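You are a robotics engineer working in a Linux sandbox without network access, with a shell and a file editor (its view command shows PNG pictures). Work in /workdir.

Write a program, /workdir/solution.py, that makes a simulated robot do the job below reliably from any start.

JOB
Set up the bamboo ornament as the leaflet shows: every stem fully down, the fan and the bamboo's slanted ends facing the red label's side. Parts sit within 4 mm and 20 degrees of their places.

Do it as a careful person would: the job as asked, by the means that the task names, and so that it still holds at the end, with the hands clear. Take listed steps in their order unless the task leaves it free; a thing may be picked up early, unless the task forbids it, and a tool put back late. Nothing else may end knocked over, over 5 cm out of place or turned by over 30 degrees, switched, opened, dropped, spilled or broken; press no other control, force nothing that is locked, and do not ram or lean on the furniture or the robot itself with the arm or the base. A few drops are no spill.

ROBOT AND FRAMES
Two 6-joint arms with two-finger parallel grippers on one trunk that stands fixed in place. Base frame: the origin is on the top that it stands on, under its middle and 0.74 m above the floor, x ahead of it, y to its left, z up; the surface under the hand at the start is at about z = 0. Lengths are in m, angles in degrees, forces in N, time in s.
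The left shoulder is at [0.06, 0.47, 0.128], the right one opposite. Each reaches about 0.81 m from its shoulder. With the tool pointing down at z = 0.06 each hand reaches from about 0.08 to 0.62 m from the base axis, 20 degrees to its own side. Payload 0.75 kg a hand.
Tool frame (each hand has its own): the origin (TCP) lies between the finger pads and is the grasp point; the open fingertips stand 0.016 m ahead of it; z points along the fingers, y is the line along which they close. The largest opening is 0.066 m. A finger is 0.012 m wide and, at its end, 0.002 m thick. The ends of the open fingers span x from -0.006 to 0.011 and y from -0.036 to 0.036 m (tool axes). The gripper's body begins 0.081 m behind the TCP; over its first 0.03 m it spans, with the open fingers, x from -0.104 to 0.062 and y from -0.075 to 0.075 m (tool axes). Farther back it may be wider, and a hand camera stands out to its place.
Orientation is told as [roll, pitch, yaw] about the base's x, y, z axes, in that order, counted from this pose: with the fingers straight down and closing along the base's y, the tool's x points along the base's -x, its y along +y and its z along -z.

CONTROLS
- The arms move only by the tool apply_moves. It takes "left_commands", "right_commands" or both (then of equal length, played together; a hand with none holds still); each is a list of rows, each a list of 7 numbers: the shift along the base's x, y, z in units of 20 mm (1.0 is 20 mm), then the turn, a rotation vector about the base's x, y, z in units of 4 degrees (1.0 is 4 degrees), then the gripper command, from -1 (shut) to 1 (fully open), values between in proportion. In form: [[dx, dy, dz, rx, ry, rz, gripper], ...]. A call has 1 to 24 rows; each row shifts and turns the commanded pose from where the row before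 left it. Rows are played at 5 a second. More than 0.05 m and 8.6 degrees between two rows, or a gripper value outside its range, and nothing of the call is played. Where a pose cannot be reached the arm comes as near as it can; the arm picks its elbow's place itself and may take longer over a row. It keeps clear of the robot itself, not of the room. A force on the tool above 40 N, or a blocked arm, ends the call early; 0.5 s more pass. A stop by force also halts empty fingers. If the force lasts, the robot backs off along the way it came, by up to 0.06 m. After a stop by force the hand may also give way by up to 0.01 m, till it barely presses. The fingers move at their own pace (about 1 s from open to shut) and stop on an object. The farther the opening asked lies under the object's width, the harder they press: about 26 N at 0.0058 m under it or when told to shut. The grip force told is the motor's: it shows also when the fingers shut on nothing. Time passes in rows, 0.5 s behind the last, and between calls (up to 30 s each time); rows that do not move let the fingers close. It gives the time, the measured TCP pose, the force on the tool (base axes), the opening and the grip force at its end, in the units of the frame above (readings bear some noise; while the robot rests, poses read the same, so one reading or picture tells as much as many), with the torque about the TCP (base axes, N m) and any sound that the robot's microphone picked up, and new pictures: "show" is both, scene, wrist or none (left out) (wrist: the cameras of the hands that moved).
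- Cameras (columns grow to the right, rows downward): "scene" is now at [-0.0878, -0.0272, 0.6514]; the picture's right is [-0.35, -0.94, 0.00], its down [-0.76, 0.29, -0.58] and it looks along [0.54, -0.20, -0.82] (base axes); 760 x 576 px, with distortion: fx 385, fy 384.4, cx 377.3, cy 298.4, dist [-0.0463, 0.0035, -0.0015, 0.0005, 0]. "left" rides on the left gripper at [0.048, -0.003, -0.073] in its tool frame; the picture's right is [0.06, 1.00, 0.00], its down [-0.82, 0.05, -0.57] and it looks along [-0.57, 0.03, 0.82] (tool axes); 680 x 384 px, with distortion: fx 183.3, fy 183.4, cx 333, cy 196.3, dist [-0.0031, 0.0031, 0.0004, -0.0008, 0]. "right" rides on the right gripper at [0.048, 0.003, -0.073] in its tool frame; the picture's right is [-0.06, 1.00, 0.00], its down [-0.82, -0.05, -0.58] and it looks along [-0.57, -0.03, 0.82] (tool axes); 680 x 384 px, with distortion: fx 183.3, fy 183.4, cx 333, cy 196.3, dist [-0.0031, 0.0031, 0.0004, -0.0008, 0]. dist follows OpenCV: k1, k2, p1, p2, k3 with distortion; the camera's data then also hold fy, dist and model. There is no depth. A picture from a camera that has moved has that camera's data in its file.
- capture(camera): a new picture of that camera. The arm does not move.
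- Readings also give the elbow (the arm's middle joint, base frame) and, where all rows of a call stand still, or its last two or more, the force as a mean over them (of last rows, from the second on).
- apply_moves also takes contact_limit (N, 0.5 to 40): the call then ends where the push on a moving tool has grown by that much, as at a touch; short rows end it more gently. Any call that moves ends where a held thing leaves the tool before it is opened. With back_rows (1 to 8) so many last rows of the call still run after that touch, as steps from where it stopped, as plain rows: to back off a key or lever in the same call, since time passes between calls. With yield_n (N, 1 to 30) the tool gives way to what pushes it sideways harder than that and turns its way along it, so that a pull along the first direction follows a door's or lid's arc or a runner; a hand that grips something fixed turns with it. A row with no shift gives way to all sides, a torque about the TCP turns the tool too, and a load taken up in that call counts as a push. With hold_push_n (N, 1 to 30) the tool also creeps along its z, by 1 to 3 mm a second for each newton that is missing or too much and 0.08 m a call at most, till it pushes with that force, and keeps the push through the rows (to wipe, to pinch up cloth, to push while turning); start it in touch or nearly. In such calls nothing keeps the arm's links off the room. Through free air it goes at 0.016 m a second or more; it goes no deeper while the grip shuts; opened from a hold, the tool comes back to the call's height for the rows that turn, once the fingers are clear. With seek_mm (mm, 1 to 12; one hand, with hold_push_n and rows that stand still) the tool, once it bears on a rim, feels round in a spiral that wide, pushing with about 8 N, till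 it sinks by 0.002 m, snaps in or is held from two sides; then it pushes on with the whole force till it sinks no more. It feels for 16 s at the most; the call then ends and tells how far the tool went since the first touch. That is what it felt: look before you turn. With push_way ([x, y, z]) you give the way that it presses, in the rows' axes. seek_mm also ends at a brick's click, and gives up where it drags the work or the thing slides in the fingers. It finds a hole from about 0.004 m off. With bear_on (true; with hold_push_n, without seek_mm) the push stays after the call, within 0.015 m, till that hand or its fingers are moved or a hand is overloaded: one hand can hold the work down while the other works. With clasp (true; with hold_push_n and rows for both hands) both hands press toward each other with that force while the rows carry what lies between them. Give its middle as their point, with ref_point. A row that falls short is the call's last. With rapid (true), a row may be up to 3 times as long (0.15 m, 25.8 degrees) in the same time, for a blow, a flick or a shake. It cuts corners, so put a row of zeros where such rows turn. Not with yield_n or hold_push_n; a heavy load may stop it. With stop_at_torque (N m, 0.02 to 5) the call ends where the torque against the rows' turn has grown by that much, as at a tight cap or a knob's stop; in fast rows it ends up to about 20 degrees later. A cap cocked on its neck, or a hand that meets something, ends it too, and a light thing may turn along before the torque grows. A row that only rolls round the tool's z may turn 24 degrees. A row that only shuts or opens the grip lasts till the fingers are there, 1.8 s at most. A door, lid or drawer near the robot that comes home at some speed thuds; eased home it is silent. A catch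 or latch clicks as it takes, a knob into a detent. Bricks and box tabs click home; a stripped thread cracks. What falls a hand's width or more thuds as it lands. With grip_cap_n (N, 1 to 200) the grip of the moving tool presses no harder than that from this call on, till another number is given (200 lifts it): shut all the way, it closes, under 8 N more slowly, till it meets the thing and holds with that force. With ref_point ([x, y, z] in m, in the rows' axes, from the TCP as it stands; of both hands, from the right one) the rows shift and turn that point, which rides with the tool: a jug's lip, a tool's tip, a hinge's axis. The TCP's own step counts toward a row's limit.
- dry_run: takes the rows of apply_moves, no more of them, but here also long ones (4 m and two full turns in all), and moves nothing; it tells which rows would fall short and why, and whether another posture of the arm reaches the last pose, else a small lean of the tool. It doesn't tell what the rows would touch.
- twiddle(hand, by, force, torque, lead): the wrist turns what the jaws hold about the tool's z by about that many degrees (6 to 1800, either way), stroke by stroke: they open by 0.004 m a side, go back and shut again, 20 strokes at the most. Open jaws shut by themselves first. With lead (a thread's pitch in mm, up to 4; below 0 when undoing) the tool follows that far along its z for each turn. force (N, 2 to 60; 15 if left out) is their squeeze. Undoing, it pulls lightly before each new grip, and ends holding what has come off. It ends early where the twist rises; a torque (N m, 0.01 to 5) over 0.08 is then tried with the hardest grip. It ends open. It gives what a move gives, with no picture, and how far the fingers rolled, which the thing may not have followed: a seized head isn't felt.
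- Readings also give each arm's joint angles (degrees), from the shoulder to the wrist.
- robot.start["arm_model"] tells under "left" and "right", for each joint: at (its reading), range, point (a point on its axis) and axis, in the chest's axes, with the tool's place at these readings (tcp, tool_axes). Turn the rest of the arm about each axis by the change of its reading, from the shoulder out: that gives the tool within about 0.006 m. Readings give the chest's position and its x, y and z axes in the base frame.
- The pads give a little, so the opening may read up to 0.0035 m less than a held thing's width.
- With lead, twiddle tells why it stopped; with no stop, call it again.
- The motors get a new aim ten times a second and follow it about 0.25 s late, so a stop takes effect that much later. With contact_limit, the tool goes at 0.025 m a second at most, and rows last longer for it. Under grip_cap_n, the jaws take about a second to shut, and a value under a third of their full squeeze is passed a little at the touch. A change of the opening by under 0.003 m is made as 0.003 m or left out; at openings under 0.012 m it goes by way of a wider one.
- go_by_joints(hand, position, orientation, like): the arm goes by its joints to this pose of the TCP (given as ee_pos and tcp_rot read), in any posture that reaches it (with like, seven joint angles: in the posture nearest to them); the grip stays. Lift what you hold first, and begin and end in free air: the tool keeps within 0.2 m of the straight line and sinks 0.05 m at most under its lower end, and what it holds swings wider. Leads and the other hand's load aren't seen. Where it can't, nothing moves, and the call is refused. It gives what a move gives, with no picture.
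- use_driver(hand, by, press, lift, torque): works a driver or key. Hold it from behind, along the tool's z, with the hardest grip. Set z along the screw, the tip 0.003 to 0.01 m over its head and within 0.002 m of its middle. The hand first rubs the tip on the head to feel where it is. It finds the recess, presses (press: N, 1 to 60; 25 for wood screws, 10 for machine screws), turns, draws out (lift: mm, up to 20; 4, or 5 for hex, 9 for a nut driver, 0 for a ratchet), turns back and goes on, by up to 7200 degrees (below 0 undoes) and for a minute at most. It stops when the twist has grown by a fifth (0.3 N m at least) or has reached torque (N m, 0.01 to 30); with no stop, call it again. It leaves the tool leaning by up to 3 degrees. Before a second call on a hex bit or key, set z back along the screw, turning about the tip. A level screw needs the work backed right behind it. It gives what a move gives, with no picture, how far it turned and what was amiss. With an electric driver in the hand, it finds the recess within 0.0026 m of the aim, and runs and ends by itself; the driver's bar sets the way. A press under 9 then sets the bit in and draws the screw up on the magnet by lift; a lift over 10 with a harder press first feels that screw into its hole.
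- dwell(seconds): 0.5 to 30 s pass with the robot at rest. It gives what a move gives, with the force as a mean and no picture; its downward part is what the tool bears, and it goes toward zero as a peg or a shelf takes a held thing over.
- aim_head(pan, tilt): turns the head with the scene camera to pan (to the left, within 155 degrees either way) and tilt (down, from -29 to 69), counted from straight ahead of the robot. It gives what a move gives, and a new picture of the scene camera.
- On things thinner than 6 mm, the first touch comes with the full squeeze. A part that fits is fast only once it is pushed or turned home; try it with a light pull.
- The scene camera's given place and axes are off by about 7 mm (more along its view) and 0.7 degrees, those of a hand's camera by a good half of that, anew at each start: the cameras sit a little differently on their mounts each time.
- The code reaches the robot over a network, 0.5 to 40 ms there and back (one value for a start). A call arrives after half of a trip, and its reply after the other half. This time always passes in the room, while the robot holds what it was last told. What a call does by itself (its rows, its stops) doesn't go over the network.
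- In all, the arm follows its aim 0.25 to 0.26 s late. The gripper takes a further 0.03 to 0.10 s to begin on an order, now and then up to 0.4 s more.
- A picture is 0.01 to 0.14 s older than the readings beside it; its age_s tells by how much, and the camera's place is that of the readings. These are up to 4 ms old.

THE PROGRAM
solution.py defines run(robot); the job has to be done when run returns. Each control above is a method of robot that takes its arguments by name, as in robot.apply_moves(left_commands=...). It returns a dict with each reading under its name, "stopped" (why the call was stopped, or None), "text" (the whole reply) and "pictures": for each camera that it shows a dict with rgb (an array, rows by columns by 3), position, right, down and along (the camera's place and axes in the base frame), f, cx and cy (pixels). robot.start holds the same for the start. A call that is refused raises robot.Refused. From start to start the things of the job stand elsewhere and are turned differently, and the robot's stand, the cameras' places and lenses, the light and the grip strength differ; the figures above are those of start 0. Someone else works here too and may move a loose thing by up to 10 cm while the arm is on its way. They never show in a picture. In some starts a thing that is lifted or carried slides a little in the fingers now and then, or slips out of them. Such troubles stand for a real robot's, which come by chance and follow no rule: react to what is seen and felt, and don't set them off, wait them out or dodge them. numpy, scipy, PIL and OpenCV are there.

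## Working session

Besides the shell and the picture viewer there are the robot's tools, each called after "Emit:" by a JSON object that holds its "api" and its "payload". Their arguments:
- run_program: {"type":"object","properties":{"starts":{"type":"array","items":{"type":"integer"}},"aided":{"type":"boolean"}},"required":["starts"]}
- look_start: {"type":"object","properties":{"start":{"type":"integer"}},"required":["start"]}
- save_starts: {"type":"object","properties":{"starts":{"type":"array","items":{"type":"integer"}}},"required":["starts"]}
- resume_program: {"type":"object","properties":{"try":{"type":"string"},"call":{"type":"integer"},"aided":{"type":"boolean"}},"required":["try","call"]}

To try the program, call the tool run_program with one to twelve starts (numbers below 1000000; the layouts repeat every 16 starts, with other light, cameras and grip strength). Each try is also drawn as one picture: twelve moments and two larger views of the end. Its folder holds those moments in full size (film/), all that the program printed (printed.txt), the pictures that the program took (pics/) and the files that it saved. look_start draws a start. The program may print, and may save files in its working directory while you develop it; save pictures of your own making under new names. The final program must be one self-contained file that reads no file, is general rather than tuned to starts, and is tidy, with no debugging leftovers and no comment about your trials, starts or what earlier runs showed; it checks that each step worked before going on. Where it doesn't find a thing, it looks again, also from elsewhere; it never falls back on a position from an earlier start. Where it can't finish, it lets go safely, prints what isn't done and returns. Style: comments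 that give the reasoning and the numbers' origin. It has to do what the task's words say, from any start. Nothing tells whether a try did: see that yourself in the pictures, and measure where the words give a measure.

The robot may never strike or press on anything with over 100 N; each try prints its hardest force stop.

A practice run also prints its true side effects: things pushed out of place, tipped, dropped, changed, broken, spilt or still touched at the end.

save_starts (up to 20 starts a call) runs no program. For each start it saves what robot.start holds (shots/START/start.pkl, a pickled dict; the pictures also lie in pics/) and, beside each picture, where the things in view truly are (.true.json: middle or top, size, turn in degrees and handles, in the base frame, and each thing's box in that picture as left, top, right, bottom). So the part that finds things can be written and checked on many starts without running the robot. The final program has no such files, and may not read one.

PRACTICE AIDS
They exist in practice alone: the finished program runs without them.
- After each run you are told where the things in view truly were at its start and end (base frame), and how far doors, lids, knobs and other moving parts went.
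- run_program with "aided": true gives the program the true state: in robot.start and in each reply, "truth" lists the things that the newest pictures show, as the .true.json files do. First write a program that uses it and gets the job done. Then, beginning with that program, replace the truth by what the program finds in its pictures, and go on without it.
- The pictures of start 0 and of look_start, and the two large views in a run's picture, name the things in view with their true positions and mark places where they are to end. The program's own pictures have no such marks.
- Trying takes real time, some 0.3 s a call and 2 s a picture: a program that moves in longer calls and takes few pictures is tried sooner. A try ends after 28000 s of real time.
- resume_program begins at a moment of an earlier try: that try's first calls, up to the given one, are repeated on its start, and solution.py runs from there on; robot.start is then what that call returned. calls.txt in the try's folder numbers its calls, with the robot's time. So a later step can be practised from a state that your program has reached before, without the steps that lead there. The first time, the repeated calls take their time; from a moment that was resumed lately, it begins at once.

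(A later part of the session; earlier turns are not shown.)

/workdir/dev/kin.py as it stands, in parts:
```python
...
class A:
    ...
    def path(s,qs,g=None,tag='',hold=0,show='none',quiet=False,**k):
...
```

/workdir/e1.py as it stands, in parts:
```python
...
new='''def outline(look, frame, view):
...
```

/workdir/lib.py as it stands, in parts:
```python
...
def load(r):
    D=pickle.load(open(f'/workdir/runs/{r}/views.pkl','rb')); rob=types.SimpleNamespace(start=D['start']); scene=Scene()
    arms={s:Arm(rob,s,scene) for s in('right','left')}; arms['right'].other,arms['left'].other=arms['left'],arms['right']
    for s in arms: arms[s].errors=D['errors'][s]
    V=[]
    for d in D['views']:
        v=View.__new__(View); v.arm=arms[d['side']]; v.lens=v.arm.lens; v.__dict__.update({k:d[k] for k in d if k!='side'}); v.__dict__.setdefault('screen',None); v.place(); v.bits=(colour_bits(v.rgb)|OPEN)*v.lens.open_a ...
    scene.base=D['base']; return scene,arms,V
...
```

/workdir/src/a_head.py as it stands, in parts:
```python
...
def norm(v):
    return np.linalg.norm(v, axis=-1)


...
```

```bash
cd /workdir && cat src/i_job.py
```

```text
# ---------------------------------------------------------------- the job

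CELLS = grid(np.arange(0.05, 0.62, 0.04), np.arange(-0.6, 0.2, 0.04), [0.03])  # the table, in spots
CLOSE, FAR = (0.11, 0.22), (0.2, 0.42)  # distances to look from


class Job:
    def __init__(self, robot):
        self.scene = Scene()
        self.arms = [Arm(robot, side, self.scene) for side in ("right", "left")]
        self.arms[0].other, self.arms[1].other = self.arms[::-1]
        self.attempt = {}  # {arm: tool pose} of the grasp or the placing that is under way

    @property
    def held(self):
        return self.arms[0].load or self.arms[1].load

    # ------------------------------------------------------------ looking

    def look_at(self, points, distances, earlier=(), weights=None, without=None, arms=None, merit=None):
        """Takes the view of some points that adds most to earlier ones. Gives None if there is
        none. An arm that holds a part stays where it is; an idle one gets out of the way."""
        weights = np.ones(len(points)) if weights is None else weights
        choices = []
        for arm in arms or [arm for arm in self.arms if not arm.load]:
            q, cameras, gain = offers(arm, points, weights, distances, earlier,
                                      self.scene.things(without), bool(arm.other.load))
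            gain *= (merit(q, cameras) if merit else 1) / (1 + 0.2 * norm((q - arm.q) * arm.LEVERS))
            choices += [(gain[n], arm, q[n]) for n in np.argsort(-gain)[:4] if gain[n] > 0]
        for _, arm, q in sorted(choices, key=lambda choice: -choice[0]):
            try:
                if not arm.other.load:
                    arm.make_room()
                return arm.travel(q, picture=True)
            except NoWay:
                continue
        return None

    def survey(self):
        """Looks the table over with both hand cameras. Most views also show the base's holes,
        from postures as different as can be, and so tell how each arm's readings are off."""
        scene, views, sightings = self.scene, [], []
        for arm, wanted in zip(self.arms, (9, 6)):
            def merit(q, cameras):
                been = [view.reading[0] for view in views if view.arm is arm]
                novelty = np.minimum(cdist(q, been).min(1), 1.6) if been else 1
                if scene.base is None:
                    return novelty
                mouths = carry(scene.base, HOLE_MOUTHS)
                seen, directions = showing(arm.lens, arm.lens.open_area(arm.camera, arm.width),
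                                           cameras, mouths, 0.27)
                return novelty * (0.1 + seen.min(1) * (directions[:, 0, 2] > 0.6))

            for _ in range(2 * wanted + 4):
                if sum(sighting[0].arm is arm for sighting in sightings) >= wanted:
                    break
                points, weights = CELLS, np.ones(len(CELLS))
                if scene.base is not None:
                    points = np.vstack([CELLS, carry(scene.base, HOLE_MOUTHS)])
                    weights = np.r_[weights, [len(CELLS) / len(HOLES) / 2] * len(HOLES)]
                view = self.look_at(points, FAR, views, weights, arms=[arm], merit=merit)
                if view:
                    views.append(view)
                    holes = find_holes(view)
                    if holes:
                        sightings.append((view, *holes))
                        scene.base, _ = calibrate(self.arms, sightings)
        for view in views:
            view.place()
        sightings = [(view, *holes) for view in views if (holes := find_holes(view))]
        if any(sum(sighting[0].arm is arm for sighting in sightings) < 3 for arm in self.arms):
            raise Trouble("the base was not found")
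        _, misfits = calibrate(self.arms, sightings)
        limit = max(1.1, np.median(misfits))
        scene.base, _ = calibrate(self.arms, [s for s, misfit in zip(sightings, misfits) if misfit <= limit])
        for arm in self.arms:
            balance(arm.lens, [view for view in views if view.arm is arm])
        for view in views:
            view.place()
        scene.leaflet = find_leaflet(views, scene)
        self.take_stock(views)

    def take_stock(self, views):
        """Finds the lost parts in these views, and takes more of them till all are sure: close
        ones of what is doubtful, others from wherever the table has been seen least and, since
        the fan hardly shows edge on, from new sides of the stands."""
        scene = self.scene
        # A bamboo may pass for a shorter one, and any green for needles: hence this order.
        wanted = sorted((part for part in scene.parts if part.lost),
                        key=lambda part: (part.kind is PINE, -part.kind.length))
        hints = {part: part.place for part in wanted}
        for rounds_left in range(5, -1, -1):
            doubtful = []
            for part in (part for part in wanted if part.lost):
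                fit = find_part(part.kind, hints[part], views, scene)
                if fit and fit.merit > part.kind.plain * np.interp(rounds_left, [0, 4], [0.62, 0.8]):
                    part.put(fit.frame)
                elif fit and fit.merit > FAINT:
                    hints[part] = fit.frame
                    doubtful.append(axis_points(part.kind, fit.frame))
            find_stands(views, scene)
            scene.mind_the_lost()
            if not (rounds_left and scene.sought):
                break
            stands = [carry(stand.frame, stand.half * grid([-0.6, 0.6], [-0.6, 0.6], [5]))
                      for stand in scene.stands.values() if len(doubtful) < len(scene.sought) or rounds_left < 4]
            for points, distances in [(points, CLOSE) for points in doubtful * 2 + stands] + [(CELLS, FAR)]:
                view = self.look_at(points, distances, views)
                views += [view] if view else []
        # Now that it is known what hides what, all can be measured better.
        for part in (part for part in wanted if not part.lost):
            fit = fit_standing(part.kind, part.frame, views, scene, scene.things(part))
            if borne_out(fit):
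                part.put(fit.frame)

    def search(self):
        """Something is not where it was. Looks the table over anew, most of all around the last
        places of what is missing, and gives up all that the new views speak against."""
        scene, views = self.scene, []
        scene.unseen = []
        self.withdraw()
        for arm in self.arms:
            arm.set_opening(WIDEST)
        scene.mind_the_lost()
        weights = 0.2 + sum(np.exp(-(norm(CELLS - part.place[:3, 3]) / 0.13) ** 2)
                            for part in scene.parts if part.lost and part.place is not None)
        for _ in range(5):
            view = self.look_at(CELLS, (0.16, 0.34), views, weights * np.ones(len(CELLS)))
            views += [view] if view else []
        track_base(views, scene)
        for part in scene.standing():
            part.lost = absent(part, self.fit(part, part_guess(part.kind, part.frame, 2, 2, 8), views), views, scene)
        track_stands(views, scene)
        self.take_stock(views)

    def fit(self, part, guess, views, by_colour=False):
        scene = self.scene
        return Fitter(part.kind.look, guess, views, scene.things(part), scene.looks(part)).locate(scene.rng, by_colour)

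    def verify(self, parts, views):
        """Measures parts in their holes. More views are taken of one that seems to be amiss."""
        scene = self.scene
        track_base(views, scene)
        for part in parts:
            hole, points = scene.hole_of(part), axis_points(part.kind, part.frame)
            guess = Guess(part.frame, part.frame, (0.7, 0.7, 4), (2, 2, 12 if part.kind.faces else 0))
            for more in (True, True, False):
                fit = self.fit(part, guess, best_views(views, points, 4))
                if borne_out(fit):
                    part.put(fit.frame)
                if not more or borne_out(fit) and scene.done(hole):
                    break
                view = self.look_at(points, CLOSE, views, without=part)
                if view:
                    views.append(view)
                    track_base([view], scene)
            part.lost = belied(fit)

    def inspect(self):
        """Goes over the whole ornament from several sides: a later part may have upset an earlier."""
        parts, views = [part for part in self.scene.parts if self.scene.hole_of(part) is not None], []
        points = np.vstack([part.point([45, part.kind.length - 15]) for part in parts])
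        for _ in range(4):
            view = self.look_at(points + 25 * MM * Z, (0.15, 0.26), views)
            views += [view] if view else []
        self.verify(parts, views)

    # ------------------------------------------------------------ handling

    def pick(self, arm, part, way, azimuth):
        """Takes a part up, or out of the other hand."""
        scene, kind, giver = self.scene, part.kind, part.holder
        grasp, width = GRASPS[kind].tools[way, azimuth], GRASPS[kind].width[way]
        self.attempt = {arm: part.frame @ grasp}
        if not giver:
            arm.make_room()
        arm.get_clear()
        arm.set_opening(width + 2 * SPARE if giver else
                        best_opening(arm, part.frame @ grasp, width, scene.around(part)))
        views = [arm.travel(posture(backed_off(part.frame @ grasp), arm.shoulder)[0], picture=True)]
        if giver:
            if not borne_out(self.measure(part, views + [giver.look()])):
                raise Trouble(f"the {kind.name} is not seen between the hands")
        else:
            fit = self.fit(part, part_guess(kind, part.frame, 2, 2, 6), views)
            if borne_out(fit):
                part.put(fit.frame)
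            elif absent(part, fit, views, scene):
                part.lost = True
                raise Trouble(f"the {kind.name} is not where it was")
        tool, opening = part.frame @ grasp, arm.opening
        arm.settle(backed_off(tool), (4, 3, 12))
        try:
            arm.glide(backed_off(tool, 0.4))
            arm.glide(tool)
            arm.settle(tool, (2.5, 2, 2.5))
            arm.set_opening(0)
            if not arm.grips(width):
                raise Trouble(f"the fingers did not close on the {kind.name}")
        except Trouble:
            part.lost = not giver  # things are not as they were thought to be, or have been upset
            self.let_go(arm, opening)
            raise
        out, foot = way_out(part), part.point([5])
        part.pass_to(arm)
        # The fingers have centred it.
        part.grip[1, 3] -= carry(part.grip, GRASPS[kind].height[way] * MM * Z[None])[0, 1]
        if giver:
            self.let_go(giver, giver.width + 2 * SPARE)
            return
        arm.lift(out)
        lifted = [arm.look()]
        self.measure(part, lifted)
        # A stem may jam in its hole and take the light stand along; then both are set down again.
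        for half, stand in scene.stands.items():
            if stand.distance(foot)[0] < 0 and stand_gone(half, views, lifted, scene):
                arm.lift(-out)
                self.let_go(arm, opening)
                part.lost = True
                raise Trouble(f"the stand has come up with the {kind.name}")

    def let_go(self, arm, opening, picture=False):
        arm.set_opening(opening)
        if arm.load:
            arm.load.pass_to(None)
        return arm.glide(backed_off(arm.tool), picture)

    def measure(self, part, views, swing=3):
        """Finds out how a held part sits in the fingers, and gives that Fit. A pose far from the
        expected one has to fit clearly better to be believed."""
        fit = self.fit(part, grip_guess(part, 1, swing, 3), views)
        swung = [grip_guess(part, 3, 20, 9)] * 3 * bool(fit.merit < part.kind.plain)
        slid = [grip_guess(part, 1.5, 3, 18)] * bool(fit.merit < FOUND)
        for guess in swung + slid:
            far = self.fit(part, guess, views, by_colour=True)
            fit = max(fit, far._replace(merit=far.merit - 0.12), key=lambda fit: fit.merit)
        if borne_out(fit):
            part.put(fit.frame)
        return fit

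    def sight(self, part, spot, watching=False):
        """Measures a held part against the base, with its own hand's camera and with the other
        one. That looks at a spot from the side; it goes there first unless it is `watching` it."""
        scene, arm, base, grip = self.scene, part.holder, self.scene.base, part.grip
        # It should see the foot now, the stem and the head over the spot, and some of the base.
        points = np.vstack([part.point([3]), spot + np.outer([4, 13, 26, 42, 12 + part.kind.heart], Z * MM),
                            carry(base, HOLE_MOUTHS + 4 * MM * Z)])
        weights = np.r_[1, 3, 3, 1.5, 1, 1.5, [0.25] * len(HOLES)]

        def crosswise(_, cameras):
            return 1 - 0.6 * (unit(cameras[:, :3, 3] - spot) @ swing_way(part)) ** 2

        views = [arm.look(), arm.other.look()] if watching else [arm.look()]
        for stays in (watching, False, False):
            view = None if stays else self.look_at(points, CLOSE, views, weights, merit=crosswise)
            views += [view] if view else []
            track_base(views, scene)
            if np.abs(carry(scene.base, HOLE_MOUTHS) - carry(base, HOLE_MOUTHS)).max() > 10 * MM:
                raise Trouble("the base has been moved")
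            # Views that do not show the swing would only spoil what is known of it.
            shown = any(swing_shows(part, view, scene.things()) for view in views)
            fit = self.measure(part, views, 3 if shown else 0.5)
            if borne_out(fit):
                break
        # Seen along its length, bamboo mirrors the base, and little shows of a fan in its hole. A
        # faint or a short outline will do if it is just where it should be.
        limit = 6 * MM if fit.merit > FOUND else 3 * MM
        if fit.merit < FAINT or norm(fit.frame[:3, 3] - part.frame[:3, 3]) > limit:
            raise Unseen(f"the {part.kind.name} is not seen in the fingers")
        part.put(fit.frame)
        if norm(part.grip[:3, 3] - grip[:3, 3]) > 12 * MM:
            raise Trouble(f"the {part.kind.name} has shifted in the fingers")

    def lower(self, part, mouth, aside):
        """Lowers a part into a hole in short steps, steering its foot to a point `aside` from
        the middle. The joints give about a millimetre for a newton, so a foot that lands on the
        rim shows as steps that fall short while the force grows."""
        arm, aim, inside, owed, mark = part.holder, mouth + aside, False, 0, -2.8 * MM
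        idle_force = 2  # going down, the joints' friction shows as 2 to 5 N
        for _ in range(24):
            foot = part.point(0)
            height = foot[2] - mouth[2]
            if height < LET_GO - (HOLE_DEPTH - 2) * MM:
                return
            if height < -3 * MM and not inside:
                aim, inside = foot, True  # the hole has shown where it truly is
            miss = (aim - foot) * [1, 1, 0]
            if norm(miss) < (0.8 if inside else 0.5) * MM or -3 * MM < height < 1 * MM:
                miss[:] = 0  # on the rim, a sideways move would drag the base along
            down = 3.5 * MM if -5 * MM < height < 9 * MM else 5.5 * MM
            arm.nudge(0.8 * miss - down * Z)
            short = down - (foot[2] - part.point(0)[2])
            owed = owed + short if short > 0.4 * down else 0
            if height > 3 * MM:
                idle_force = max(idle_force, arm.force[2])
            bears = owed > 2 * MM and arm.force[2] > min(idle_force + 3, 11)
            early = part.point(0)[2] - mouth[2]
            if bears and early > 3.5 * MM:  # to meet the rim so soon, it must have slid in the fingers
                part.put(shift(-early * Z) @ part.frame)
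            if bears or owed > (10 if height > 8 * MM else 6) * MM:
                # Eased, a foot that has only caught on its chamfer slips in; then it is worth going on.
                arm.nudge(0.6 * owed * Z)
                if part.point(0)[2] - mouth[2] > mark:
                    return
                mark, owed = part.point(0)[2] - mouth[2] - 1 * MM, 0

    def insert(self, part, hole, turned):
        scene, arm = self.scene, part.holder

        def mouth():
            return carry(scene.base, HOLE_MOUTHS)[hole]

        def tool_at(height):
            return scene.seat(hole) @ turn(Z, turned) @ along(Z, height) @ inverse(part.grip)

        self.attempt = {arm: tool_at(LET_GO)}
        arm.make_room()
        arm.other.set_opening(WIDEST)
        # Held from the side, it swings along its own camera's line of sight, and the bamboos may
        # hide its hole from the other camera. So that one first gets to see it high above them.
        if tool_at(0)[2, 2] > -0.8 and hole > ORDER.index(MIDDLE):
            with suppress(NoWay):
                arm.travel(posture(arm.clear_of(tool_at(HOVER), 0.12), arm.shoulder)[0])
                self.sight(part, part.point(0))
            arm.make_room()
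        # It arrives well clear of its neighbours, as it is not yet known just how it is held.
        arm.travel(posture(arm.clear_of(tool_at(HOVER), 10 * MM), arm.shoulder)[0])
        arm.ahead = [tool_at(HOVER), tool_at(LET_GO), backed_off(tool_at(LET_GO))]
        self.sight(part, mouth())
        arm.settle(tool_at(HOVER + 10 * MM), (3, 3, 3))
        arm.glide(tool_at(HOVER))
        self.sight(part, mouth(), watching=True)
        # A hole takes a foot that is up to 1.8 mm off. If it does not, other views are tried, and
        # then points all round.
        for peck in range(7):
            self.lower(part, mouth(), turn(Z, peck * 90 * DEG)[:3, 0] * (1.8 * MM if peck > 2 else 0))
            self.sight(part, mouth(), watching=peck != 1)
            height = part.point(0)[2] - HOLE_FLOOR * MM
            if height < (HOLE_DEPTH - 9) * MM:
                break
            arm.lift((HOVER - height) * Z)
            arm.settle(tool_at(HOVER), (3, 3, 4))
        else:
            raise Trouble(f"the {part.kind.name} did not go into its hole")
        view = self.let_go(arm, best_opening(arm, arm.tool, arm.width + 2 * MM, scene.obstacles()), picture=True)
        arm.ahead = []
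        part.put(scene.seat(hole) @ turn(Z, heading(part.frame) - heading(scene.base)))
        self.verify([part], [view, arm.other.look()])

    def hand_over(self, plan):
        part, giver = plan.part, plan.part.holder
        frame, way, azimuth = plan.meeting()
        giver.make_room()
        giver.travel(posture(frame @ inverse(part.grip), giver.shoulder)[0])
        self.pick(giver.other, part, way, azimuth)

    def put_down(self, part):
        """Lays a held part on the table. It may roll, so it has to be looked for afterwards."""
        arm, tool = part.holder, resting_place(part)
        arm.make_room()
        arm.travel(posture(shift(HOVER * Z) @ tool, arm.shoulder)[0])
        arm.glide(tool)
        self.let_go(arm, min(arm.width + 2 * SPARE, WIDEST))
        part.lost = True

    # ------------------------------------------------------------ the whole of it

    def advance(self, hole, whim):
        """Takes the next step toward filling a hole."""
        scene, kind, self.attempt = self.scene, ORDER[hole], {}
        if self.held and self.held.kind is not kind:
            self.put_down(self.held)
        placed = [scene.part_in(other) for other in range(len(HOLES)) if scene.done(other)]
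        parts = [part for part in scene.parts if part.kind is kind and part not in placed]
        if not self.held and (scene.unsure or all(part.lost for part in parts)):
            self.search()
            return
        if self.held:
            plan = Plan(self.arms, self.held, hole, whim)
        else:
            parts = [part for part in parts if part is scene.part_in(hole)] or parts
            plans = [Plan(self.arms, part, hole, whim) for part in parts if not part.lost]
            (cost, arm, way, azimuth), plan = min(((plan.first_grasp(), plan) for plan in plans),
                                                  key=lambda entry: entry[0][0])
            if not np.isfinite(cost):
                # Either the room kept for a lost part bars the way, or this one is misjudged.
                plan.part.lost, scene.sought = not any(part.lost for part in scene.parts), []
                scene.open_up(plan.part)
                raise Trouble(f"no way was found to take the {kind.name}")
            self.pick(arm, plan.part, way, azimuth)
        cost, turned = plan.seating()
        if np.isfinite(cost):
            self.insert(plan.part, hole, turned)
        else:
            self.hand_over(plan)

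    def recover(self, trouble, regrasp):
        """Takes note of a part that has left the fingers, and draws a held one out of the base.
        It is laid down if it is to be grasped anew, or if it is not known how it is held."""
        print("Trying again:", trouble)
        for arm, tool in self.attempt.items():
            arm.shunned.append(posture(tool, arm.shoulder)[0])
        for arm in self.arms:
            arm.ahead, part = [], arm.load
            if part:
                arm.call("dwell", seconds=1)  # emptied fingers take that long to shut
            if part and arm.emptied():
                part.pass_to(None)
                part.lost = True
                # If it has slid back into its hole, the fingers may still be around its tip.
                arm.set_opening(arm.held_width + SPARE)
                arm.glide(arm.clear_of(arm.tool, CUT * MM))
            elif part:
                foot = carry(inverse(self.scene.base), part.point([0]))[0]
                below = HOLE_FLOOR * MM + HOVER - foot[2]
                if np.abs(foot[:2]).max() < BASE_HALF * MM and below > 0:
                    arm.lift(below * Z)
                if regrasp or isinstance(trouble, Unseen):
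                    self.put_down(part)

    def fill(self, hole):
        troubles = 0
        for arm in self.arms:
            arm.shunned = []
        for step in range(16):
            if self.scene.done(hole):
                return
            try:
                self.advance(hole, whim=min(0.5 * step, 3))
            except (Trouble, ValueError) as trouble:  # the latter: a fit or a plan with nothing to go on
                troubles += 1
                try:
                    self.recover(trouble, regrasp=troubles % 3 == 0)
                except Trouble as further:
                    print("Still in trouble:", further)
        if not self.scene.done(hole):
            raise Trouble(f"the {ORDER[hole].name} could not be set")

    def missing(self):
        return [hole for hole in range(len(HOLES)) if not self.scene.done(hole)]

    def build(self):
        self.survey()
        for _ in range(3):
            for hole in self.missing():
                self.fill(hole)
            self.inspect()
            if not self.missing():
                return

    def withdraw(self):
        for arm in self.arms:
            arm.make_room()

    def leave(self):
        """Lets go of what is still held, and takes both hands away."""
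        for _ in range(3):
            with suppress(Trouble):
                if self.held:
                    self.put_down(self.held)
        for arm in self.arms:
            if arm.load:
                arm.touch_down()
                self.let_go(arm, min(arm.width + 2 * SPARE, WIDEST))
        self.withdraw()


def run(robot):
    job = Job(robot)
    for stage in job.build, job.leave:
        try:
            stage()
        except Exception as trouble:  # whatever it is, the hands have to let go and come away
            print("Giving up:", trouble)
    missing = [ORDER[hole].name for hole in job.missing()]
    print("Not in place: " + ", ".join(missing) if missing else "The ornament is set up.")
```

```bash
cd /workdir && cat summ.py && python summ.py 026 | head -60 && tail -30 runs/026_start211/printed.txt | cut -c1-220 && cat dev/trace.py | head -120
```

```text
import sys,re,glob,numpy as np
for d in sorted(glob.glob(f'/workdir/runs/{sys.argv[1]}*')):
    try: L=open(d+'/log.txt').read().split('\n')
    except: continue
    print('##',d.split('/')[-1],[l for l in L if l.startswith('END')][:1]); cur='';pecks=0
    for n,l in enumerate(L,1):
        o=None
        if ' fill =' in l: cur=l.split('= ')[-1][:7]; pecks=0
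        if re.search(r'recover|HEARD|STOPPED|hand_over|put_down|\] search|base False|base True|LOST|Traceback|Error',l): o=l
        m=re.search(r'fit#\d+ (\w+).*? ([\d.]+)/(\d+) \[.*?\]( TRUE \[(.*?)\] tilt (\S+)/(\S+))?',l)
        if m and m[1]!='block':
            e=np.array(m[5].split(),float) if m[5] else np.zeros(3)
            if float(m[2])<.6 or np.hypot(*e[:2])>2.6 or abs(e[2])>3.2 or int(m[3])<40: o=l
        if l.strip().startswith('lower'):
            pecks+=1
            z=re.findall(r'(\S+)\|',l)
            if not z or float(z[-1])>-14: o=l
        if 'turned' in l and 'insert' in l and re.match(r'[012]',cur) and 'turned 0' not in l: o=l
        if 'take_stock' in l and '->' not in l and cur: o=l
        if 'inspect ->' in l and '[]' not in l: o=l
        if o: print(' ',n,cur,re.sub(r' +',' ',o.strip())[:190])
## 026_start211 ['END 693.6 325 pictures 118 cpu 92.374551048 r 13787.936421394348 []']
## 026_start212 ['END 729.3 345 pictures 126 cpu 104.193155991 r 13930.824420928955 []']
  88 2 tall  [255 c96 cpu47 r12927] insert ('right', 'turned 160')
## 026_start213 ['END 803.5 345 pictures 124 cpu 134.723989223 r 14019.659526586533 []']
  85 2 tall  STOPPED stopped in row 1 (right hand): the held thing left the tool; the commanded pose is now the measured one 280.4 call 95 0.0 [ 3.3 14.8 3.8]
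  86 2 tall  [280 c95 cpu66 r12963] recover ('TROUBLE', Trouble('the right arm was stopped: stopped in row 1 (right hand): the held thing left the tool; the commanded pose is now the measured one'), [0.0
  87 2 tall  [285 c98 cpu67 r12973] search
  99 2 tall  [329 c110 cpu71 r13041] take_stock 5
## 026_start214 ['END 837.1 384 pictures 132 cpu 112.29185987 r 14050.600131750107 []']
  36 0 short [155 c38 cpu33 r12650] insert ('right', 'turned 240')
  46 0 short base True [ 1. -0.1 0.1]
  124 2 tall  base True [-1.5 0.3 -0. ]
  288 8 kale  [716 c335 cpu99 r13848] hand_over
## 026_start215 ['END 710.0 322 pictures 116 cpu 100.182881562 r 13825.15840768814 []']
  99 2 tall  base True [-0.1 -1.1 0.1]
  162 4 pine  base True [ 1.1 -0.6 0.3]
## 026_start216 ['END 803.1 384 pictures 134 cpu 109.343914172 r 14039.88177895546 []']
  92 2 tall  [280 c102 cpu52 r12886] insert ('right', 'turned 170')
  95 2 tall  base True [ 1. 0. -0.1]
  105 2 tall  base True [-1.2 1.1 -0.3]
  107 2 tall  base True [ 0.7 -1.3 0.3]
  148 3 pine  base False [0. 0. 0.]
  165 3 pine  lower (-0.2 0.2 8.6|4.7) (-0.3 0.2 4.6|3.6) (0.2 1.0 1.0|4.4) (0.7 2.8 0.9|7.7) (0.6 4.1 0.8|12.0) (-0.2 1.6 0.9|-5.4)
  172 3 pine  lower (-0.2 -0.8 2.7|3.0) (1.0 -0.2 -0.3|4.0) (1.0 1.1 -0.5|8.1) (1.9 -0.1 0.4|-6.4)
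  200 4 pine  [495 c220 cpu73 r13393] hand_over
## 026_start217 ['END 705.3 326 pictures 115 cpu 88.954589265 r 13813.080200195312 []']
  136 4 pine  base True [-1.2 0.1 -0. ]
## 026_start218 ['END 690.9 323 pictures 117 cpu 82.084561276 r 13817.957608699799 []']
  283 8 kale  base True [-1. 0.9 -0.1]
## 026_start219 ['END 782.3 357 pictures 127 cpu 99.746916457 r 13992.575850963593 []']
  35 0 short [165 c38 cpu39 r12716] insert ('left', 'turned 280')
  36 0 short base True [1.2 0.3 0.1]
  126 3 pine  base True [-1.7 -0.8 -0.2]
  163 4 pine  base False [0. 0. 0.]
  225 6 plum  base True [-1.6 0.5 -0.1]
  250 7 gold  base True [ 1.3 -0.2 -0. ]
## 026_start220 ['END 837.3 381 pictures 134 cpu 111.339490853 r 14058.501044511795 []']
  36 0 short [164 c38 cpu37 r12671] insert ('left', 'turned 270')
  78 0 short [256 c86 cpu47 r12868] recover ('TROUBLE', Trouble('the short bamboo has shifted in the fingers'), [0.0259, 0.0658])
  142 2 tall  lower (1.0 -4.7 13.5|-1.3) (0.9 -0.3 5.6|0.8)
  189 4 pine  base True [1.1 0.7 0.2]
## 026_start226 ['END 737.2 324 pictures 118 cpu 100.518295429 r 13896.52710199356 []']
  116 3 pine  base True [1.4 0.4 0.1]
## 026_start228 ['END 729.0 342 pictures 126 cpu 98.937518118 r 13844.210022687912 []']
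  82 2 tall  [240 c92 cpu46 r12769] insert ('right', 'turned 160')
  114 2 tall  base True [-1.1 0.7 -0.1]
The ornament is set up.


# ======== development trace (not part of the final program)
import pickle, time, os, functools, traceback
np.set_printoptions(precision=1, suppress=True, linewidth=250)
_LOG = []
def log(*a):
    if not _LOG: _LOG.append(open('log.txt', 'w'))
    print(*a, file=_LOG[0], flush=True)
_T = dict(views=[], moves=[], fits=[], time=0, truth=[], job=None, depth=0, calls=0)
_NAMES = {'purple kale rosette': 'kale rosette'}
def dv(a, b): return difference(a, b) / ([MM] * 3 + [DEG] * 3)
def _state(sc):
    return dict(base=sc.base, leaflet=sc.leaflet, stands={h: s.frame for h, s in sc.stands.items()},
                parts=[(None if p.frame is None else p.frame.copy(), p.lost, p.holder and p.holder.side) for p in sc.parts])
_call = Arm.call
def _call2(self, control, **k):
    r = _call(self, control, **k); _T['time'] = r['time']; _T['calls'] += 1
    if r.get('truth'): _T['truth'] = r['truth']
    if r.get('heard'): log('   HEARD', r['heard'], r['time'], 'call', _T['calls'])
    if r.get('stopped'): log('   STOPPED', r['stopped'], r['time'], 'call', _T['calls'], self.width, self.force)
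    _T['reply'] = r; _T['moves'].append((self.side, k.get(self.side + '_commands'), self.reading, self.force, self.width, r['time'], r['stopped'], _T.get('tag'), self.load and self.load.kind.name))
    return r
Arm.call = _call2
_vinit = View.__init__
def _vinit2(self, arm, reply):
    _vinit(self, arm, reply); self.n = len(_T['views'])
    _T['views'].append(dict(tag=_T.get('tag', ''), side=arm.side, reading=self.reading, opening=self.opening, screen=self.screen, call=_T['calls'],
                            jpg=cv2.imencode('.png', self.raw)[1], truth=reply.get('truth'), t=reply['time'], state=_state(arm.scene)))
View.__init__ = _vinit2
def _truth_of(part):
    sc = _T['job'].scene
    c = [t for t in _T['truth'] if _NAMES.get(t['name'], t['name']) == part.kind.name]
    b = [t for t in _T['truth'] if t['name'] == 'ornament base']
    if b: _T['off'] = sc.base[:3, 3] - np.array(b[0]['centre']) * [1, 1, 0]
    if not c or part.frame is None or 'off' not in _T: return ''
    L = {PINE: 128, BERRY: 118, PLUM: 125, KALE: 76}.get(part.kind, part.kind.length)
    mine = part.point(L / 2); t = min(c, key=lambda t: norm(t['centre'] + _T['off'] - mine))
    return 'TRUE %s tilt %s/%.0f yaw %s/%.0f' % ((t['centre'] + _T['off'] - mine) / MM, t.get('tilt'), np.arccos(part.frame[2, 2]) / DEG, t.get('yaw'), heading(part.frame) / DEG)
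_locate = Fitter.locate
def _locate2(self, rng, by_colour=False):
    f = _locate(self, rng, by_colour); guess, views = self.guess, self.views
    name = next((k.name for k in ORDER if k.look is self.look), 'block')
    _T['fits'].append(dict(name=name, views=[getattr(v, 'n', -1) for v in views], cams=[v.camera for v in views], guess=guess.frame, pivot=guess.pivot, spread=guess.spread, frame=f.frame, support=f.merit, tag=_T.get('tag')))
    if _T.get('tag') not in ('take_stock', 'survey'):
        extra = ''
        if _T.get('part') is not None and _T['part'].kind.look is self.look:
            p = _T['part']; q = Part(p.kind, f.frame); extra = _truth_of(q)
            if not p.holder: extra += ' col %.2f' % agreement(self.look, f.frame[None], views, [v.sees(carry(f.frame, self.look.points), self.solids) for v in views])[0]
        log('      fit#%d' % (len(_T['fits']) - 1), name[:5], [getattr(v, 'n', -1) for v in views], '%.2f/%d' % (f.merit, f.count), 'BLIND' * bool(0.4 * DEG < guess.spread[4] < 0.6 * DEG), f.steps * guess.spread / ([MM] * 3 + [DEG] * 3), extra)
    return f
Fitter.locate = _locate2
_jfit = Job.fit
def _jfit2(self, part, *a, **k):
    _T['part'] = part
    try: return _jfit(self, part, *a, **k)
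    finally: _T['part'] = None
Job.fit = _jfit2
_find_part = find_part
def find_part(kind, hint, views, scene):
    f = _find_part(kind, hint, views, scene)
    log('    find', kind.name, len(views), f and '%.2f/%d' % (f.merit, f.count), f and f.frame[:3, 3] / MM, f and f.frame[:3, 2])
    return f
_calibrate = calibrate
def calibrate(arms, s):
    r = _calibrate(arms, s); _T['cal'] = r[1]; return r
_track = track_base
def track_base(views, scene):
    b = scene.base; r = _track(views, scene); d = dv(b, scene.base)[[0, 1, 5]]
    if not r or np.abs(d).max() > 1: log('      base', r, d)
    return r
def _wrap(cls, name, before=None, after=None):
    f = getattr(cls, name)
    @functools.wraps(f)
    def g(self, *a, **k):
        old = _T.get('tag'); 
        if before: _T['tag'] = name; log('[%.0f c%d cpu%.0f r%d]' % (_T['time'], _T['calls'], time.process_time(), time.time() % 100000), name, before(self, *a, **k))
        try: r = f(self, *a, **k)
        finally: _T['tag'] = old
        if after: log('    ', name, '->', after(self, r, *a, **k))
        return r
    setattr(cls, name, g)
def _foot(job, part, mouth): return (part.point(0) - mouth) / MM
def _stock(j):
    return '\n' + '\n'.join('       %s %s %s' % (p.kind.name, 'LOST' if p.lost else '%s %s %.0f' % (p.frame[:3, 3] / MM, p.frame[:3, 2], heading(p.frame) / DEG), '') for p in j.scene.parts) + '\n       stands %s leaflet %s' % ([(h, s.frame[:2, 3] / MM) for h, s in j.scene.stands.items()], j.scene.leaflet is not None and (j.scene.leaflet[:2, 3] / MM, round(heading(j.scene.leaflet) / DEG)))
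_wrap(Job, 'survey', lambda j: '', lambda j, r: (_T['cal'].round(2).tolist(), j.scene.base[:2, 3] / MM, heading(j.scene.base) / DEG, [a.errors[:6] / DEG for a in j.arms]))
_wrap(Job, 'take_stock', lambda j, v: len(v), lambda j, r, v: _stock(j))
_wrap(Job, 'search', lambda j: '')
_wrap(Job, 'inspect', lambda j: '', lambda j, r: j.missing())
_wrap(Job, 'fill', lambda j, h: '================ %d %s' % (h, ORDER[h].name))
_wrap(Job, 'pick', lambda j, arm, p, w, a: (arm.side, p.kind.name, 'h%d t%d d%d az%d' % (GRASPS[p.kind].height[w], GRASPS[p.kind].tilt[w], GRASPS[p.kind].depth[w], a * 10), _truth_of(p)),
      lambda j, r, arm, p, w, a: 'width %.1f force %s' % (arm.width / MM, arm.force))
_wrap(Job, 'insert', lambda j, p, h, t: (p.holder.side, 'turned %.0f' % (t / DEG)))
_wrap(Job, 'hand_over', lambda j, p: '')
_wrap(Job, 'put_down', lambda j, p: '')
_wrap(Job, 'recover', lambda j, t, regrasp: ('TROUBLE', t, [a.width for a in j.arms]))
_wrap(Job, 'sight', None, lambda j, r, p, h, watching=False: 'foot %s axis %s' % (_foot(j, p, h), p.frame[:2, 2] / DEG))
_wrap(Job, 'verify', None, lambda j, r, ps, v: '; '.join('%s %s z %.1f yaw %.0f' % (p.kind.name[:5], 'LOST' if p.lost else '', p.frame[2, 3] / MM - HOLE_FLOOR, wrapped(heading(p.frame) - heading(j.scene.base)) / DEG) for p in ps))
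_wrap(Plan, 'first_grasp', None, lambda p, r: 'cost %.1f' % r[0])
_wrap(Plan, 'seating', None, lambda p, r: 'cost %.1f' % r[0])
_lower, _nudge, _settle, _setop = Job.lower, Arm.nudge, Arm.settle, Arm.set_opening
def _lower2(self, part, hole, aside):
    _T['low'] = (self, part, hole); _T['steps'] = []
    try: return _lower(self, part, hole, aside)
    finally: _T['low'] = None; log('     lower', ' '.join(_T['steps']))
def _nudge2(self, offset):
    _nudge(self, offset)
    if _T.get('low'): _T['steps'].append('(%.1f %.1f %.1f|%.1f)' % (*_foot(*_T['low']), self.force[2]))
def _settle2(self, goal, within):
    a = dv(ORIGIN, inverse(goal) @ self.tool); n = _T['calls']; _settle(self, goal, within)
    log('       settle', a, _T['calls'] - n, dv(ORIGIN, inverse(goal) @ self.tool))
def _setop2(self, o):
    _setop(self, o)
    if o == 0: log('       shut %.1f' % (self.width / MM), _T['reply'][self.side + '_grasp_force'])
Job.lower, Arm.nudge, Arm.settle, Arm.set_opening = _lower2, _nudge2, _settle2, _setop2
_jinit = Job.__init__
def _jinit2(self, robot): _jinit(self, robot); _T['job'] = self
Job.__init__ = _jinit2
def _tb(name):
    f = getattr(Job, name)
```

```bash
cd /workdir && ls runs/027_start303/pics | tail -20 && tail -30 runs/027_start303/calls.txt | cut -c1-200; ls runs/027_start303/film
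```

```text
343_right.json
343_right.png
344_left.json
344_left.png
352_right.json
352_right.png
353_left.json
353_left.png
355_right.json
355_right.png
356_left.json
356_left.png
359_right.json
359_right.png
361_right.json
361_right.png
363_right.json
363_right.png
364_right.json
364_right.png
293 657.7 s apply_moves
294 663.5 s apply_moves
295 666.2 s apply_moves
296 667.1 s apply_moves
297 673.2 s apply_moves
298 674.7 s apply_moves
299 676.7 s apply_moves
300 677.4 s apply_moves
301 678.4 s apply_moves
302 679.4 s apply_moves
303 681.1 s apply_moves
304 681.8 s apply_moves
305 682.6 s apply_moves
306 683.3 s apply_moves
307 684.1 s apply_moves
308 684.8 s apply_moves
309 685.5 s apply_moves
310 686.5 s apply_moves
311 687.5 s apply_moves
312 689.3 s apply_moves
313 691.2 s apply_moves
314 692.2 s apply_moves
315 698.5 s apply_moves
316 699.4 s apply_moves
317 702.5 s apply_moves
318 708.3 s apply_moves
319 713.0 s apply_moves
320 718.5 s apply_moves
321 721.5 s apply_moves
322 726.7 s apply_moves
00_0s.png
01_29s.png
02_58s.png
03_93s.png
04_146s.png
05_197s.png
06_246s.png
07_308s.png
08_387s.png
09_487s.png
10_604s.png
11_727s.png
```

```bash
cd /workdir && sed -n 120,170p dev/trace.py; tail -25 runs/026_start211/log.txt | cut -c1-260; ls runs/026_start211
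```

```text
    f = getattr(Job, name)
    def g(self, *a, **k):
        try: return f(self, *a, **k)
        except Trouble: raise
        except Exception: log(traceback.format_exc()); raise
    setattr(Job, name, g)
for _n in ('advance', 'build', 'leave'): _tb(_n)
_run = run
def run(robot):
    try: _run(robot)
    except Exception: log(traceback.format_exc()); raise
    finally:
        j = _T['job']; log('END', _T['time'], _T['calls'], 'pictures', len(_T['views']), 'cpu', time.process_time(), 'r', time.time() % 100000, j.missing())
        pickle.dump(dict(views=_T['views'], fits=_T['fits'], moves=_T['moves'], errors={a.side: a.errors for a in j.arms}, start=robot.start, base=j.scene.base), open('views.pkl', 'wb'))
      fit#178 kale  [108, 109] 0.77/125  [-0.2 -0.3 -0.6 -1.   0.   0. ] TRUE [-0.1 -0.5  0.1] tilt 1/1 yaw -80.0/56
      fit#179 kale  [108, 109] 0.79/125  [-0.3 -0.4 -0.5 -0.8  0.   0. ] TRUE [-0.1 -0.5  0. ] tilt 1/1 yaw -80.0/56
      fit#180 kale  [108, 109] 0.77/125  [-0.2 -0.3 -0.6 -1.  -0.   0. ] TRUE [-0.1 -0.5  0.1] tilt 1/1 yaw -80.0/56
     sight -> foot [ 0.5 -0.4 11. ] axis [-0.5  1.1]
     lower (0.2 -0.3 5.5|3.7) (0.4 -0.5 2.1|4.2) (0.2 -0.1 -1.1|4.1) (-0.2 0.2 -4.1|4.0) (0.2 0.7 -7.3|4.1) (0.3 0.6 -12.9|5.5) (0.4 0.5 -18.9|4.3)
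      fit#181 kale  [110, 111] 0.77/93  [-0.4  0.1  0.4 -0.1 -0.   0. ] TRUE [ 0.6 -0.5 -0.6] tilt 1/1 yaw -80.0/56
      fit#182 kale  [110, 111] 0.74/93  [-0.6  0.3  0.6 -0.4 -0.3  0. ] TRUE [ 0.7 -0.5 -0.7] tilt 1/2 yaw -80.0/56
      fit#183 kale  [110, 111] 0.75/93  [-0.6  0.3  0.6 -0.4 -0.3  0. ] TRUE [ 0.7 -0.5 -0.7] tilt 1/2 yaw -80.0/56
      fit#184 kale  [110, 111] 0.75/93  [-0.6  0.3  0.6 -0.4 -0.3  0. ] TRUE [ 0.7 -0.5 -0.8] tilt 1/2 yaw -80.0/56
     sight -> foot [  0.2   0.1 -19.4] axis [-0.9  1.1]
      fit#185 kale  [112, 113] 1.02/107  [ 0.1 -0.1  0.3  0.3  0.2  0. ] TRUE [-0.  -0.4 -0.3] tilt 0/0 yaw -79.0/56 col -0.17
     verify -> kale   z 0.3 yaw 80
[660 c318 cpu88 r13734] inspect 
      fit#186 short [117, 114, 115, 116] 0.67/376  [-0.   0.1  0.4  0.4 -0.3 -2.4] TRUE [ 0.7 -0.   0.3] tilt 0/0 yaw -20.0/-22 col -0.16
      fit#187 middl [114, 115, 117, 116] 0.60/519  [ 0.2 -0.  -0.1  0.2 -0.2 -0.6] TRUE [ 0.6 -0.2  0.5] tilt 0/0 yaw -30.0/-31 col -0.08
      fit#188 tall  [114, 117, 116, 115] 0.64/531  [ 0.4 -0.8 -0.3 -0.3 -0.4 -1.2] TRUE [ 0.3 -0.1  0.8] tilt 0/0 yaw -22.0/-23 col -0.00
      fit#189 pine  [114, 115, 117, 116] 0.95/151  [ 0.  -0.  -1.8 -0.2  0.   0. ] TRUE [-0.  -0.1  0.8] tilt 0/0 yaw -133.0/-174 col 0.34
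      fit#190 pine  [114, 116, 115] 0.91/120  [-0.   0.  -2.6 -0.1 -0.1  0. ] TRUE [ 0.7 -0.4  1.5] tilt 0/1 yaw 92.0/116 col 0.57
      fit#191 berry [117, 114, 116, 115] 1.10/163  [ 0.1 -0.1 -0.8  0.3  0.1  0. ] TRUE [0.1 0.7 1.3] tilt 0/0 yaw 101.0/-24 col 0.44
      fit#192 plum  [114, 115, 117, 116] 0.83/140  [ 0.1  0.1 -1.   0.2 -0.2  0. ] TRUE [ 0.3 -1.2 -0.4] tilt 0/0 yaw 17.0/106 col 0.46
      fit#193 gold  [117, 116, 114, 115] 0.66/134  [ 0.   0.2  1.6  0.1  0.6 -0.8] TRUE [ 0.  -0.1  1.3] tilt 0/1 yaw -24.0/155 col 0.21
      fit#194 kale  [117, 115, 114, 116] 0.93/130  [-0.   0.   0.4 -0.2 -0.3  0. ] TRUE [ 0.2 -0.2 -0.7] tilt 0/0 yaw -79.0/56 col 0.01
     verify -> short  z 0.2 yaw 2; middl  z -0.0 yaw -7; tall   z -0.3 yaw 1; pine   z -0.8 yaw -150; pine   z -1.5 yaw 140; berry  z -1.3 yaw -0; plum   z 0.9 yaw 130; gold   z -1.3 yaw 179; kale   z 0.7 yaw 80
     inspect -> []
END 693.6 325 pictures 118 cpu 92.374551048 r 13787.936421394348 []
calls.txt
film
film.png
log.txt
pics
printed.txt
solution.py
views.pkl
```

```bash
cd /workdir && python - <<'E'
from PIL import Image
ims=[Image.open(f'runs/027_start303/pics/{n}.png') for n in ['359_right','361_right','363_right','364_right']]
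W,H=ims[0].size
o=Image.new('RGB',(2*W,2*H))
for i,m in enumerate(ims): o.paste(m,((i%2)*W,(i//2)*H))
o.save('/workdir/v303.png')
E
```

```text
(no output)
```

View /workdir/v303.png

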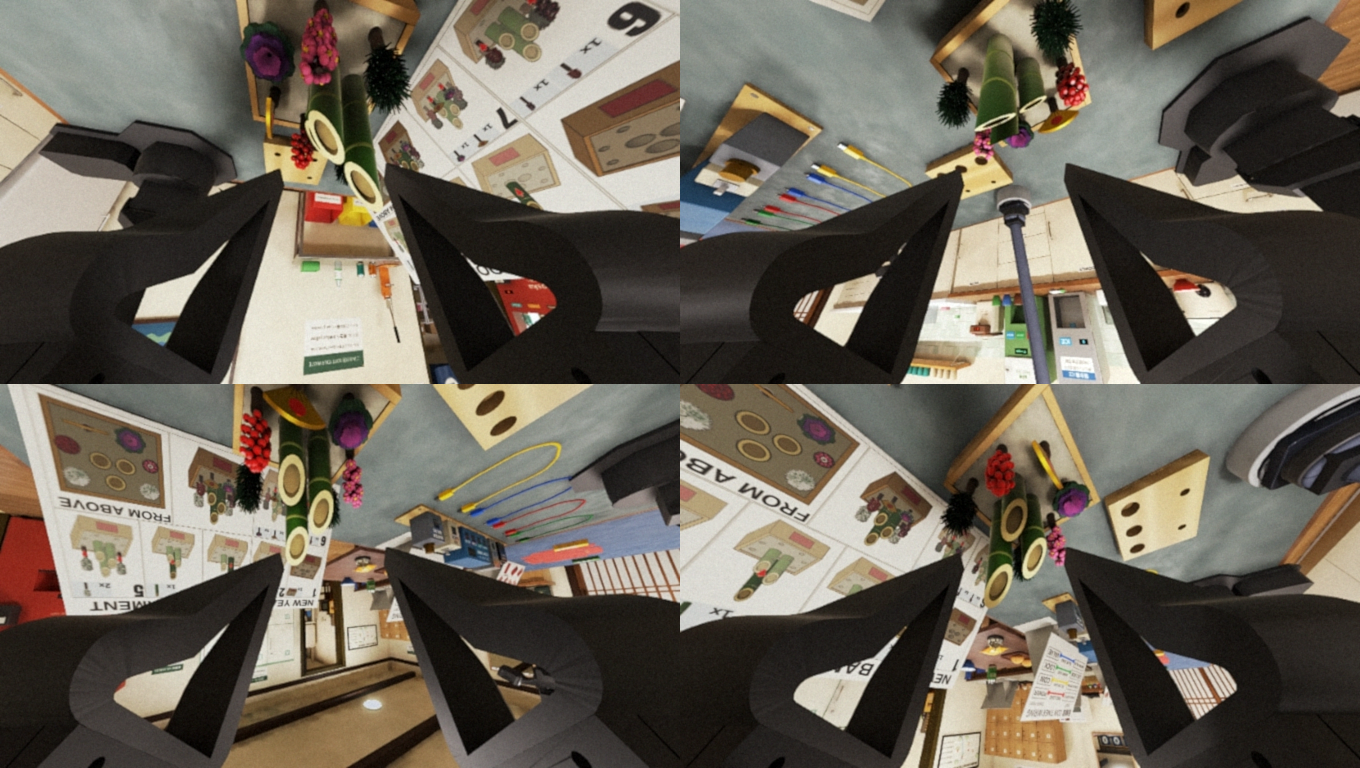

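```bash
cd /workdir && cat > t90.py <<'E'
import pickle,glob,numpy as np,sys,os
H={'short bamboo':[(17,5)],'middle bamboo':[(-17,5)],'tall bamboo':[(0,40)],'pine sprig':[(51,44),(-51,44)],'berry sprig':[(55,-8)],'plum blossom sprig':[(-55,-8)],'gold fan':[(28,-46)],'purple kale rosette':[(-28,-46)]}
rows=[]
for d in sorted(glob.glob('runs/0[12]*')):
    if not os.path.exists(d+'/views.pkl'): continue
    try: P=pickle.load(open(d+'/views.pkl','rb'))
    except Exception as e: print(d,e); continue
    V=[v for v in P['views'] if v.get('truth')]
    if not V: continue
    T=V[-1]['truth']
    b=[t for t in T if t['name']=='ornament base']
    if not b: continue
    b=b[0]; a=np.radians(b['yaw']); R=np.array([[np.cos(a),np.sin(a)],[-np.sin(a),np.cos(a)]])
    out=[]
    for t in T:
        if t['name'] in H:
            l=R@(np.array(t['centre'][:2])-b['centre'][:2])*1000
            o=min((l-h for h in H[t['name']]),key=np.linalg.norm)
            if np.linalg.norm(o)<15:
                rows.append((d,t['name'],np.linalg.norm(o),t.get('tilt'),o,t['centre'][2]))
print(len(rows), len({r[0] for r in rows}))
for r in sorted(rows,key=lambda r:-r[2])[:25]: print(r[0],r[1],'%.1f'%r[2],r[3],r[4].round(1),r[5])
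import collections
print(collections.Counter((r[1],r[3]) for r in rows))
print(T[0])
E
python t90.py
```

```text
1043 119
runs/019_start90 middle bamboo 10.5 170 [ 4.8 -9.4] 0.109
runs/019_start97 pine sprig 5.4 6 [-3.8  3.8] 0.099
runs/012_start15 pine sprig 4.5 5 [3.9 2.4] 0.099
runs/019_start97 berry sprig 4.3 6 [3.1 3. ] 0.094
runs/022_start157 pine sprig 4.2 4 [ 0.6 -4.2] 0.099
runs/018_start65 berry sprig 4.0 6 [-3.2  2.3] 0.094
runs/012_start15 pine sprig 3.9 4 [-1.9  3.3] 0.099
runs/021_start124 plum blossom sprig 3.8 5 [ 2.7 -2.6] 0.098
runs/019_start81 pine sprig 3.5 4 [-2.8  2.1] 0.099
runs/019_start101 berry sprig 3.3 4 [2.7 1.9] 0.094
runs/020_start113 plum blossom sprig 3.0 3 [ 0.2 -3. ] 0.098
runs/012_start15 plum blossom sprig 2.7 3 [0.1 2.7] 0.098
runs/023_start168 pine sprig 2.5 4 [ 0.3 -2.5] 0.099
runs/012_start0 purple kale rosette 2.5 5 [2.2 1.2] 0.073
runs/018_start69 pine sprig 1.8 0 [-1.2 -1.3] 0.099
runs/023_start165 pine sprig 1.8 0 [-1.2 -1.3] 0.099
runs/013_start6 gold fan 1.7 0 [-1.3 -1.1] 0.08
runs/018_start70 gold fan 1.7 0 [-1.3 -1.1] 0.08
runs/018_start66 gold fan 1.7 0 [-1.3 -1.1] 0.08
runs/022_start152 pine sprig 1.7 0 [-0.3  1.7] 0.099
runs/022_start153 plum blossom sprig 1.6 0 [-1.1 -1.3] 0.098
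runs/013_start15 middle bamboo 1.6 0 [-0.9 -1.4] 0.113
runs/019_start79 middle bamboo 1.6 0 [-0.9 -1.4] 0.113
runs/024_start207 middle bamboo 1.6 0 [-0.9 -1.4] 0.113
runs/018_start69 short bamboo 1.6 0 [-1.4 -0.9] 0.098
Counter({('pine sprig', 0): 228, ('short bamboo', 0): 119, ('middle bamboo', 0): 117, ('tall bamboo', 0): 117, ('berry sprig', 0): 113, ('gold fan', 0): 113, ('plum blossom sprig', 0): 112, ('purple kale rosette', 0): 109, ('pine sprig', 4): 4, ('plum blossom sprig', 3): 2, ('berry sprig', 6): 2, ('purple kale rosette', 5): 1, ('pine sprig', 5): 1, ('berry sprig', 4): 1, ('middle bamboo', 170): 1, ('pine sprig', 6): 1, ('gold fan', 2): 1, ('plum blossom sprig', 5): 1})
{'name': 'ornament base', 'centre': [0.241, -0.148, 0.034], 'size': [0.15, 0.15, 0.068], 'yaw': 117.0, 'tilt': 0, 'foot_top_z': [0.0, 0.068]}
```

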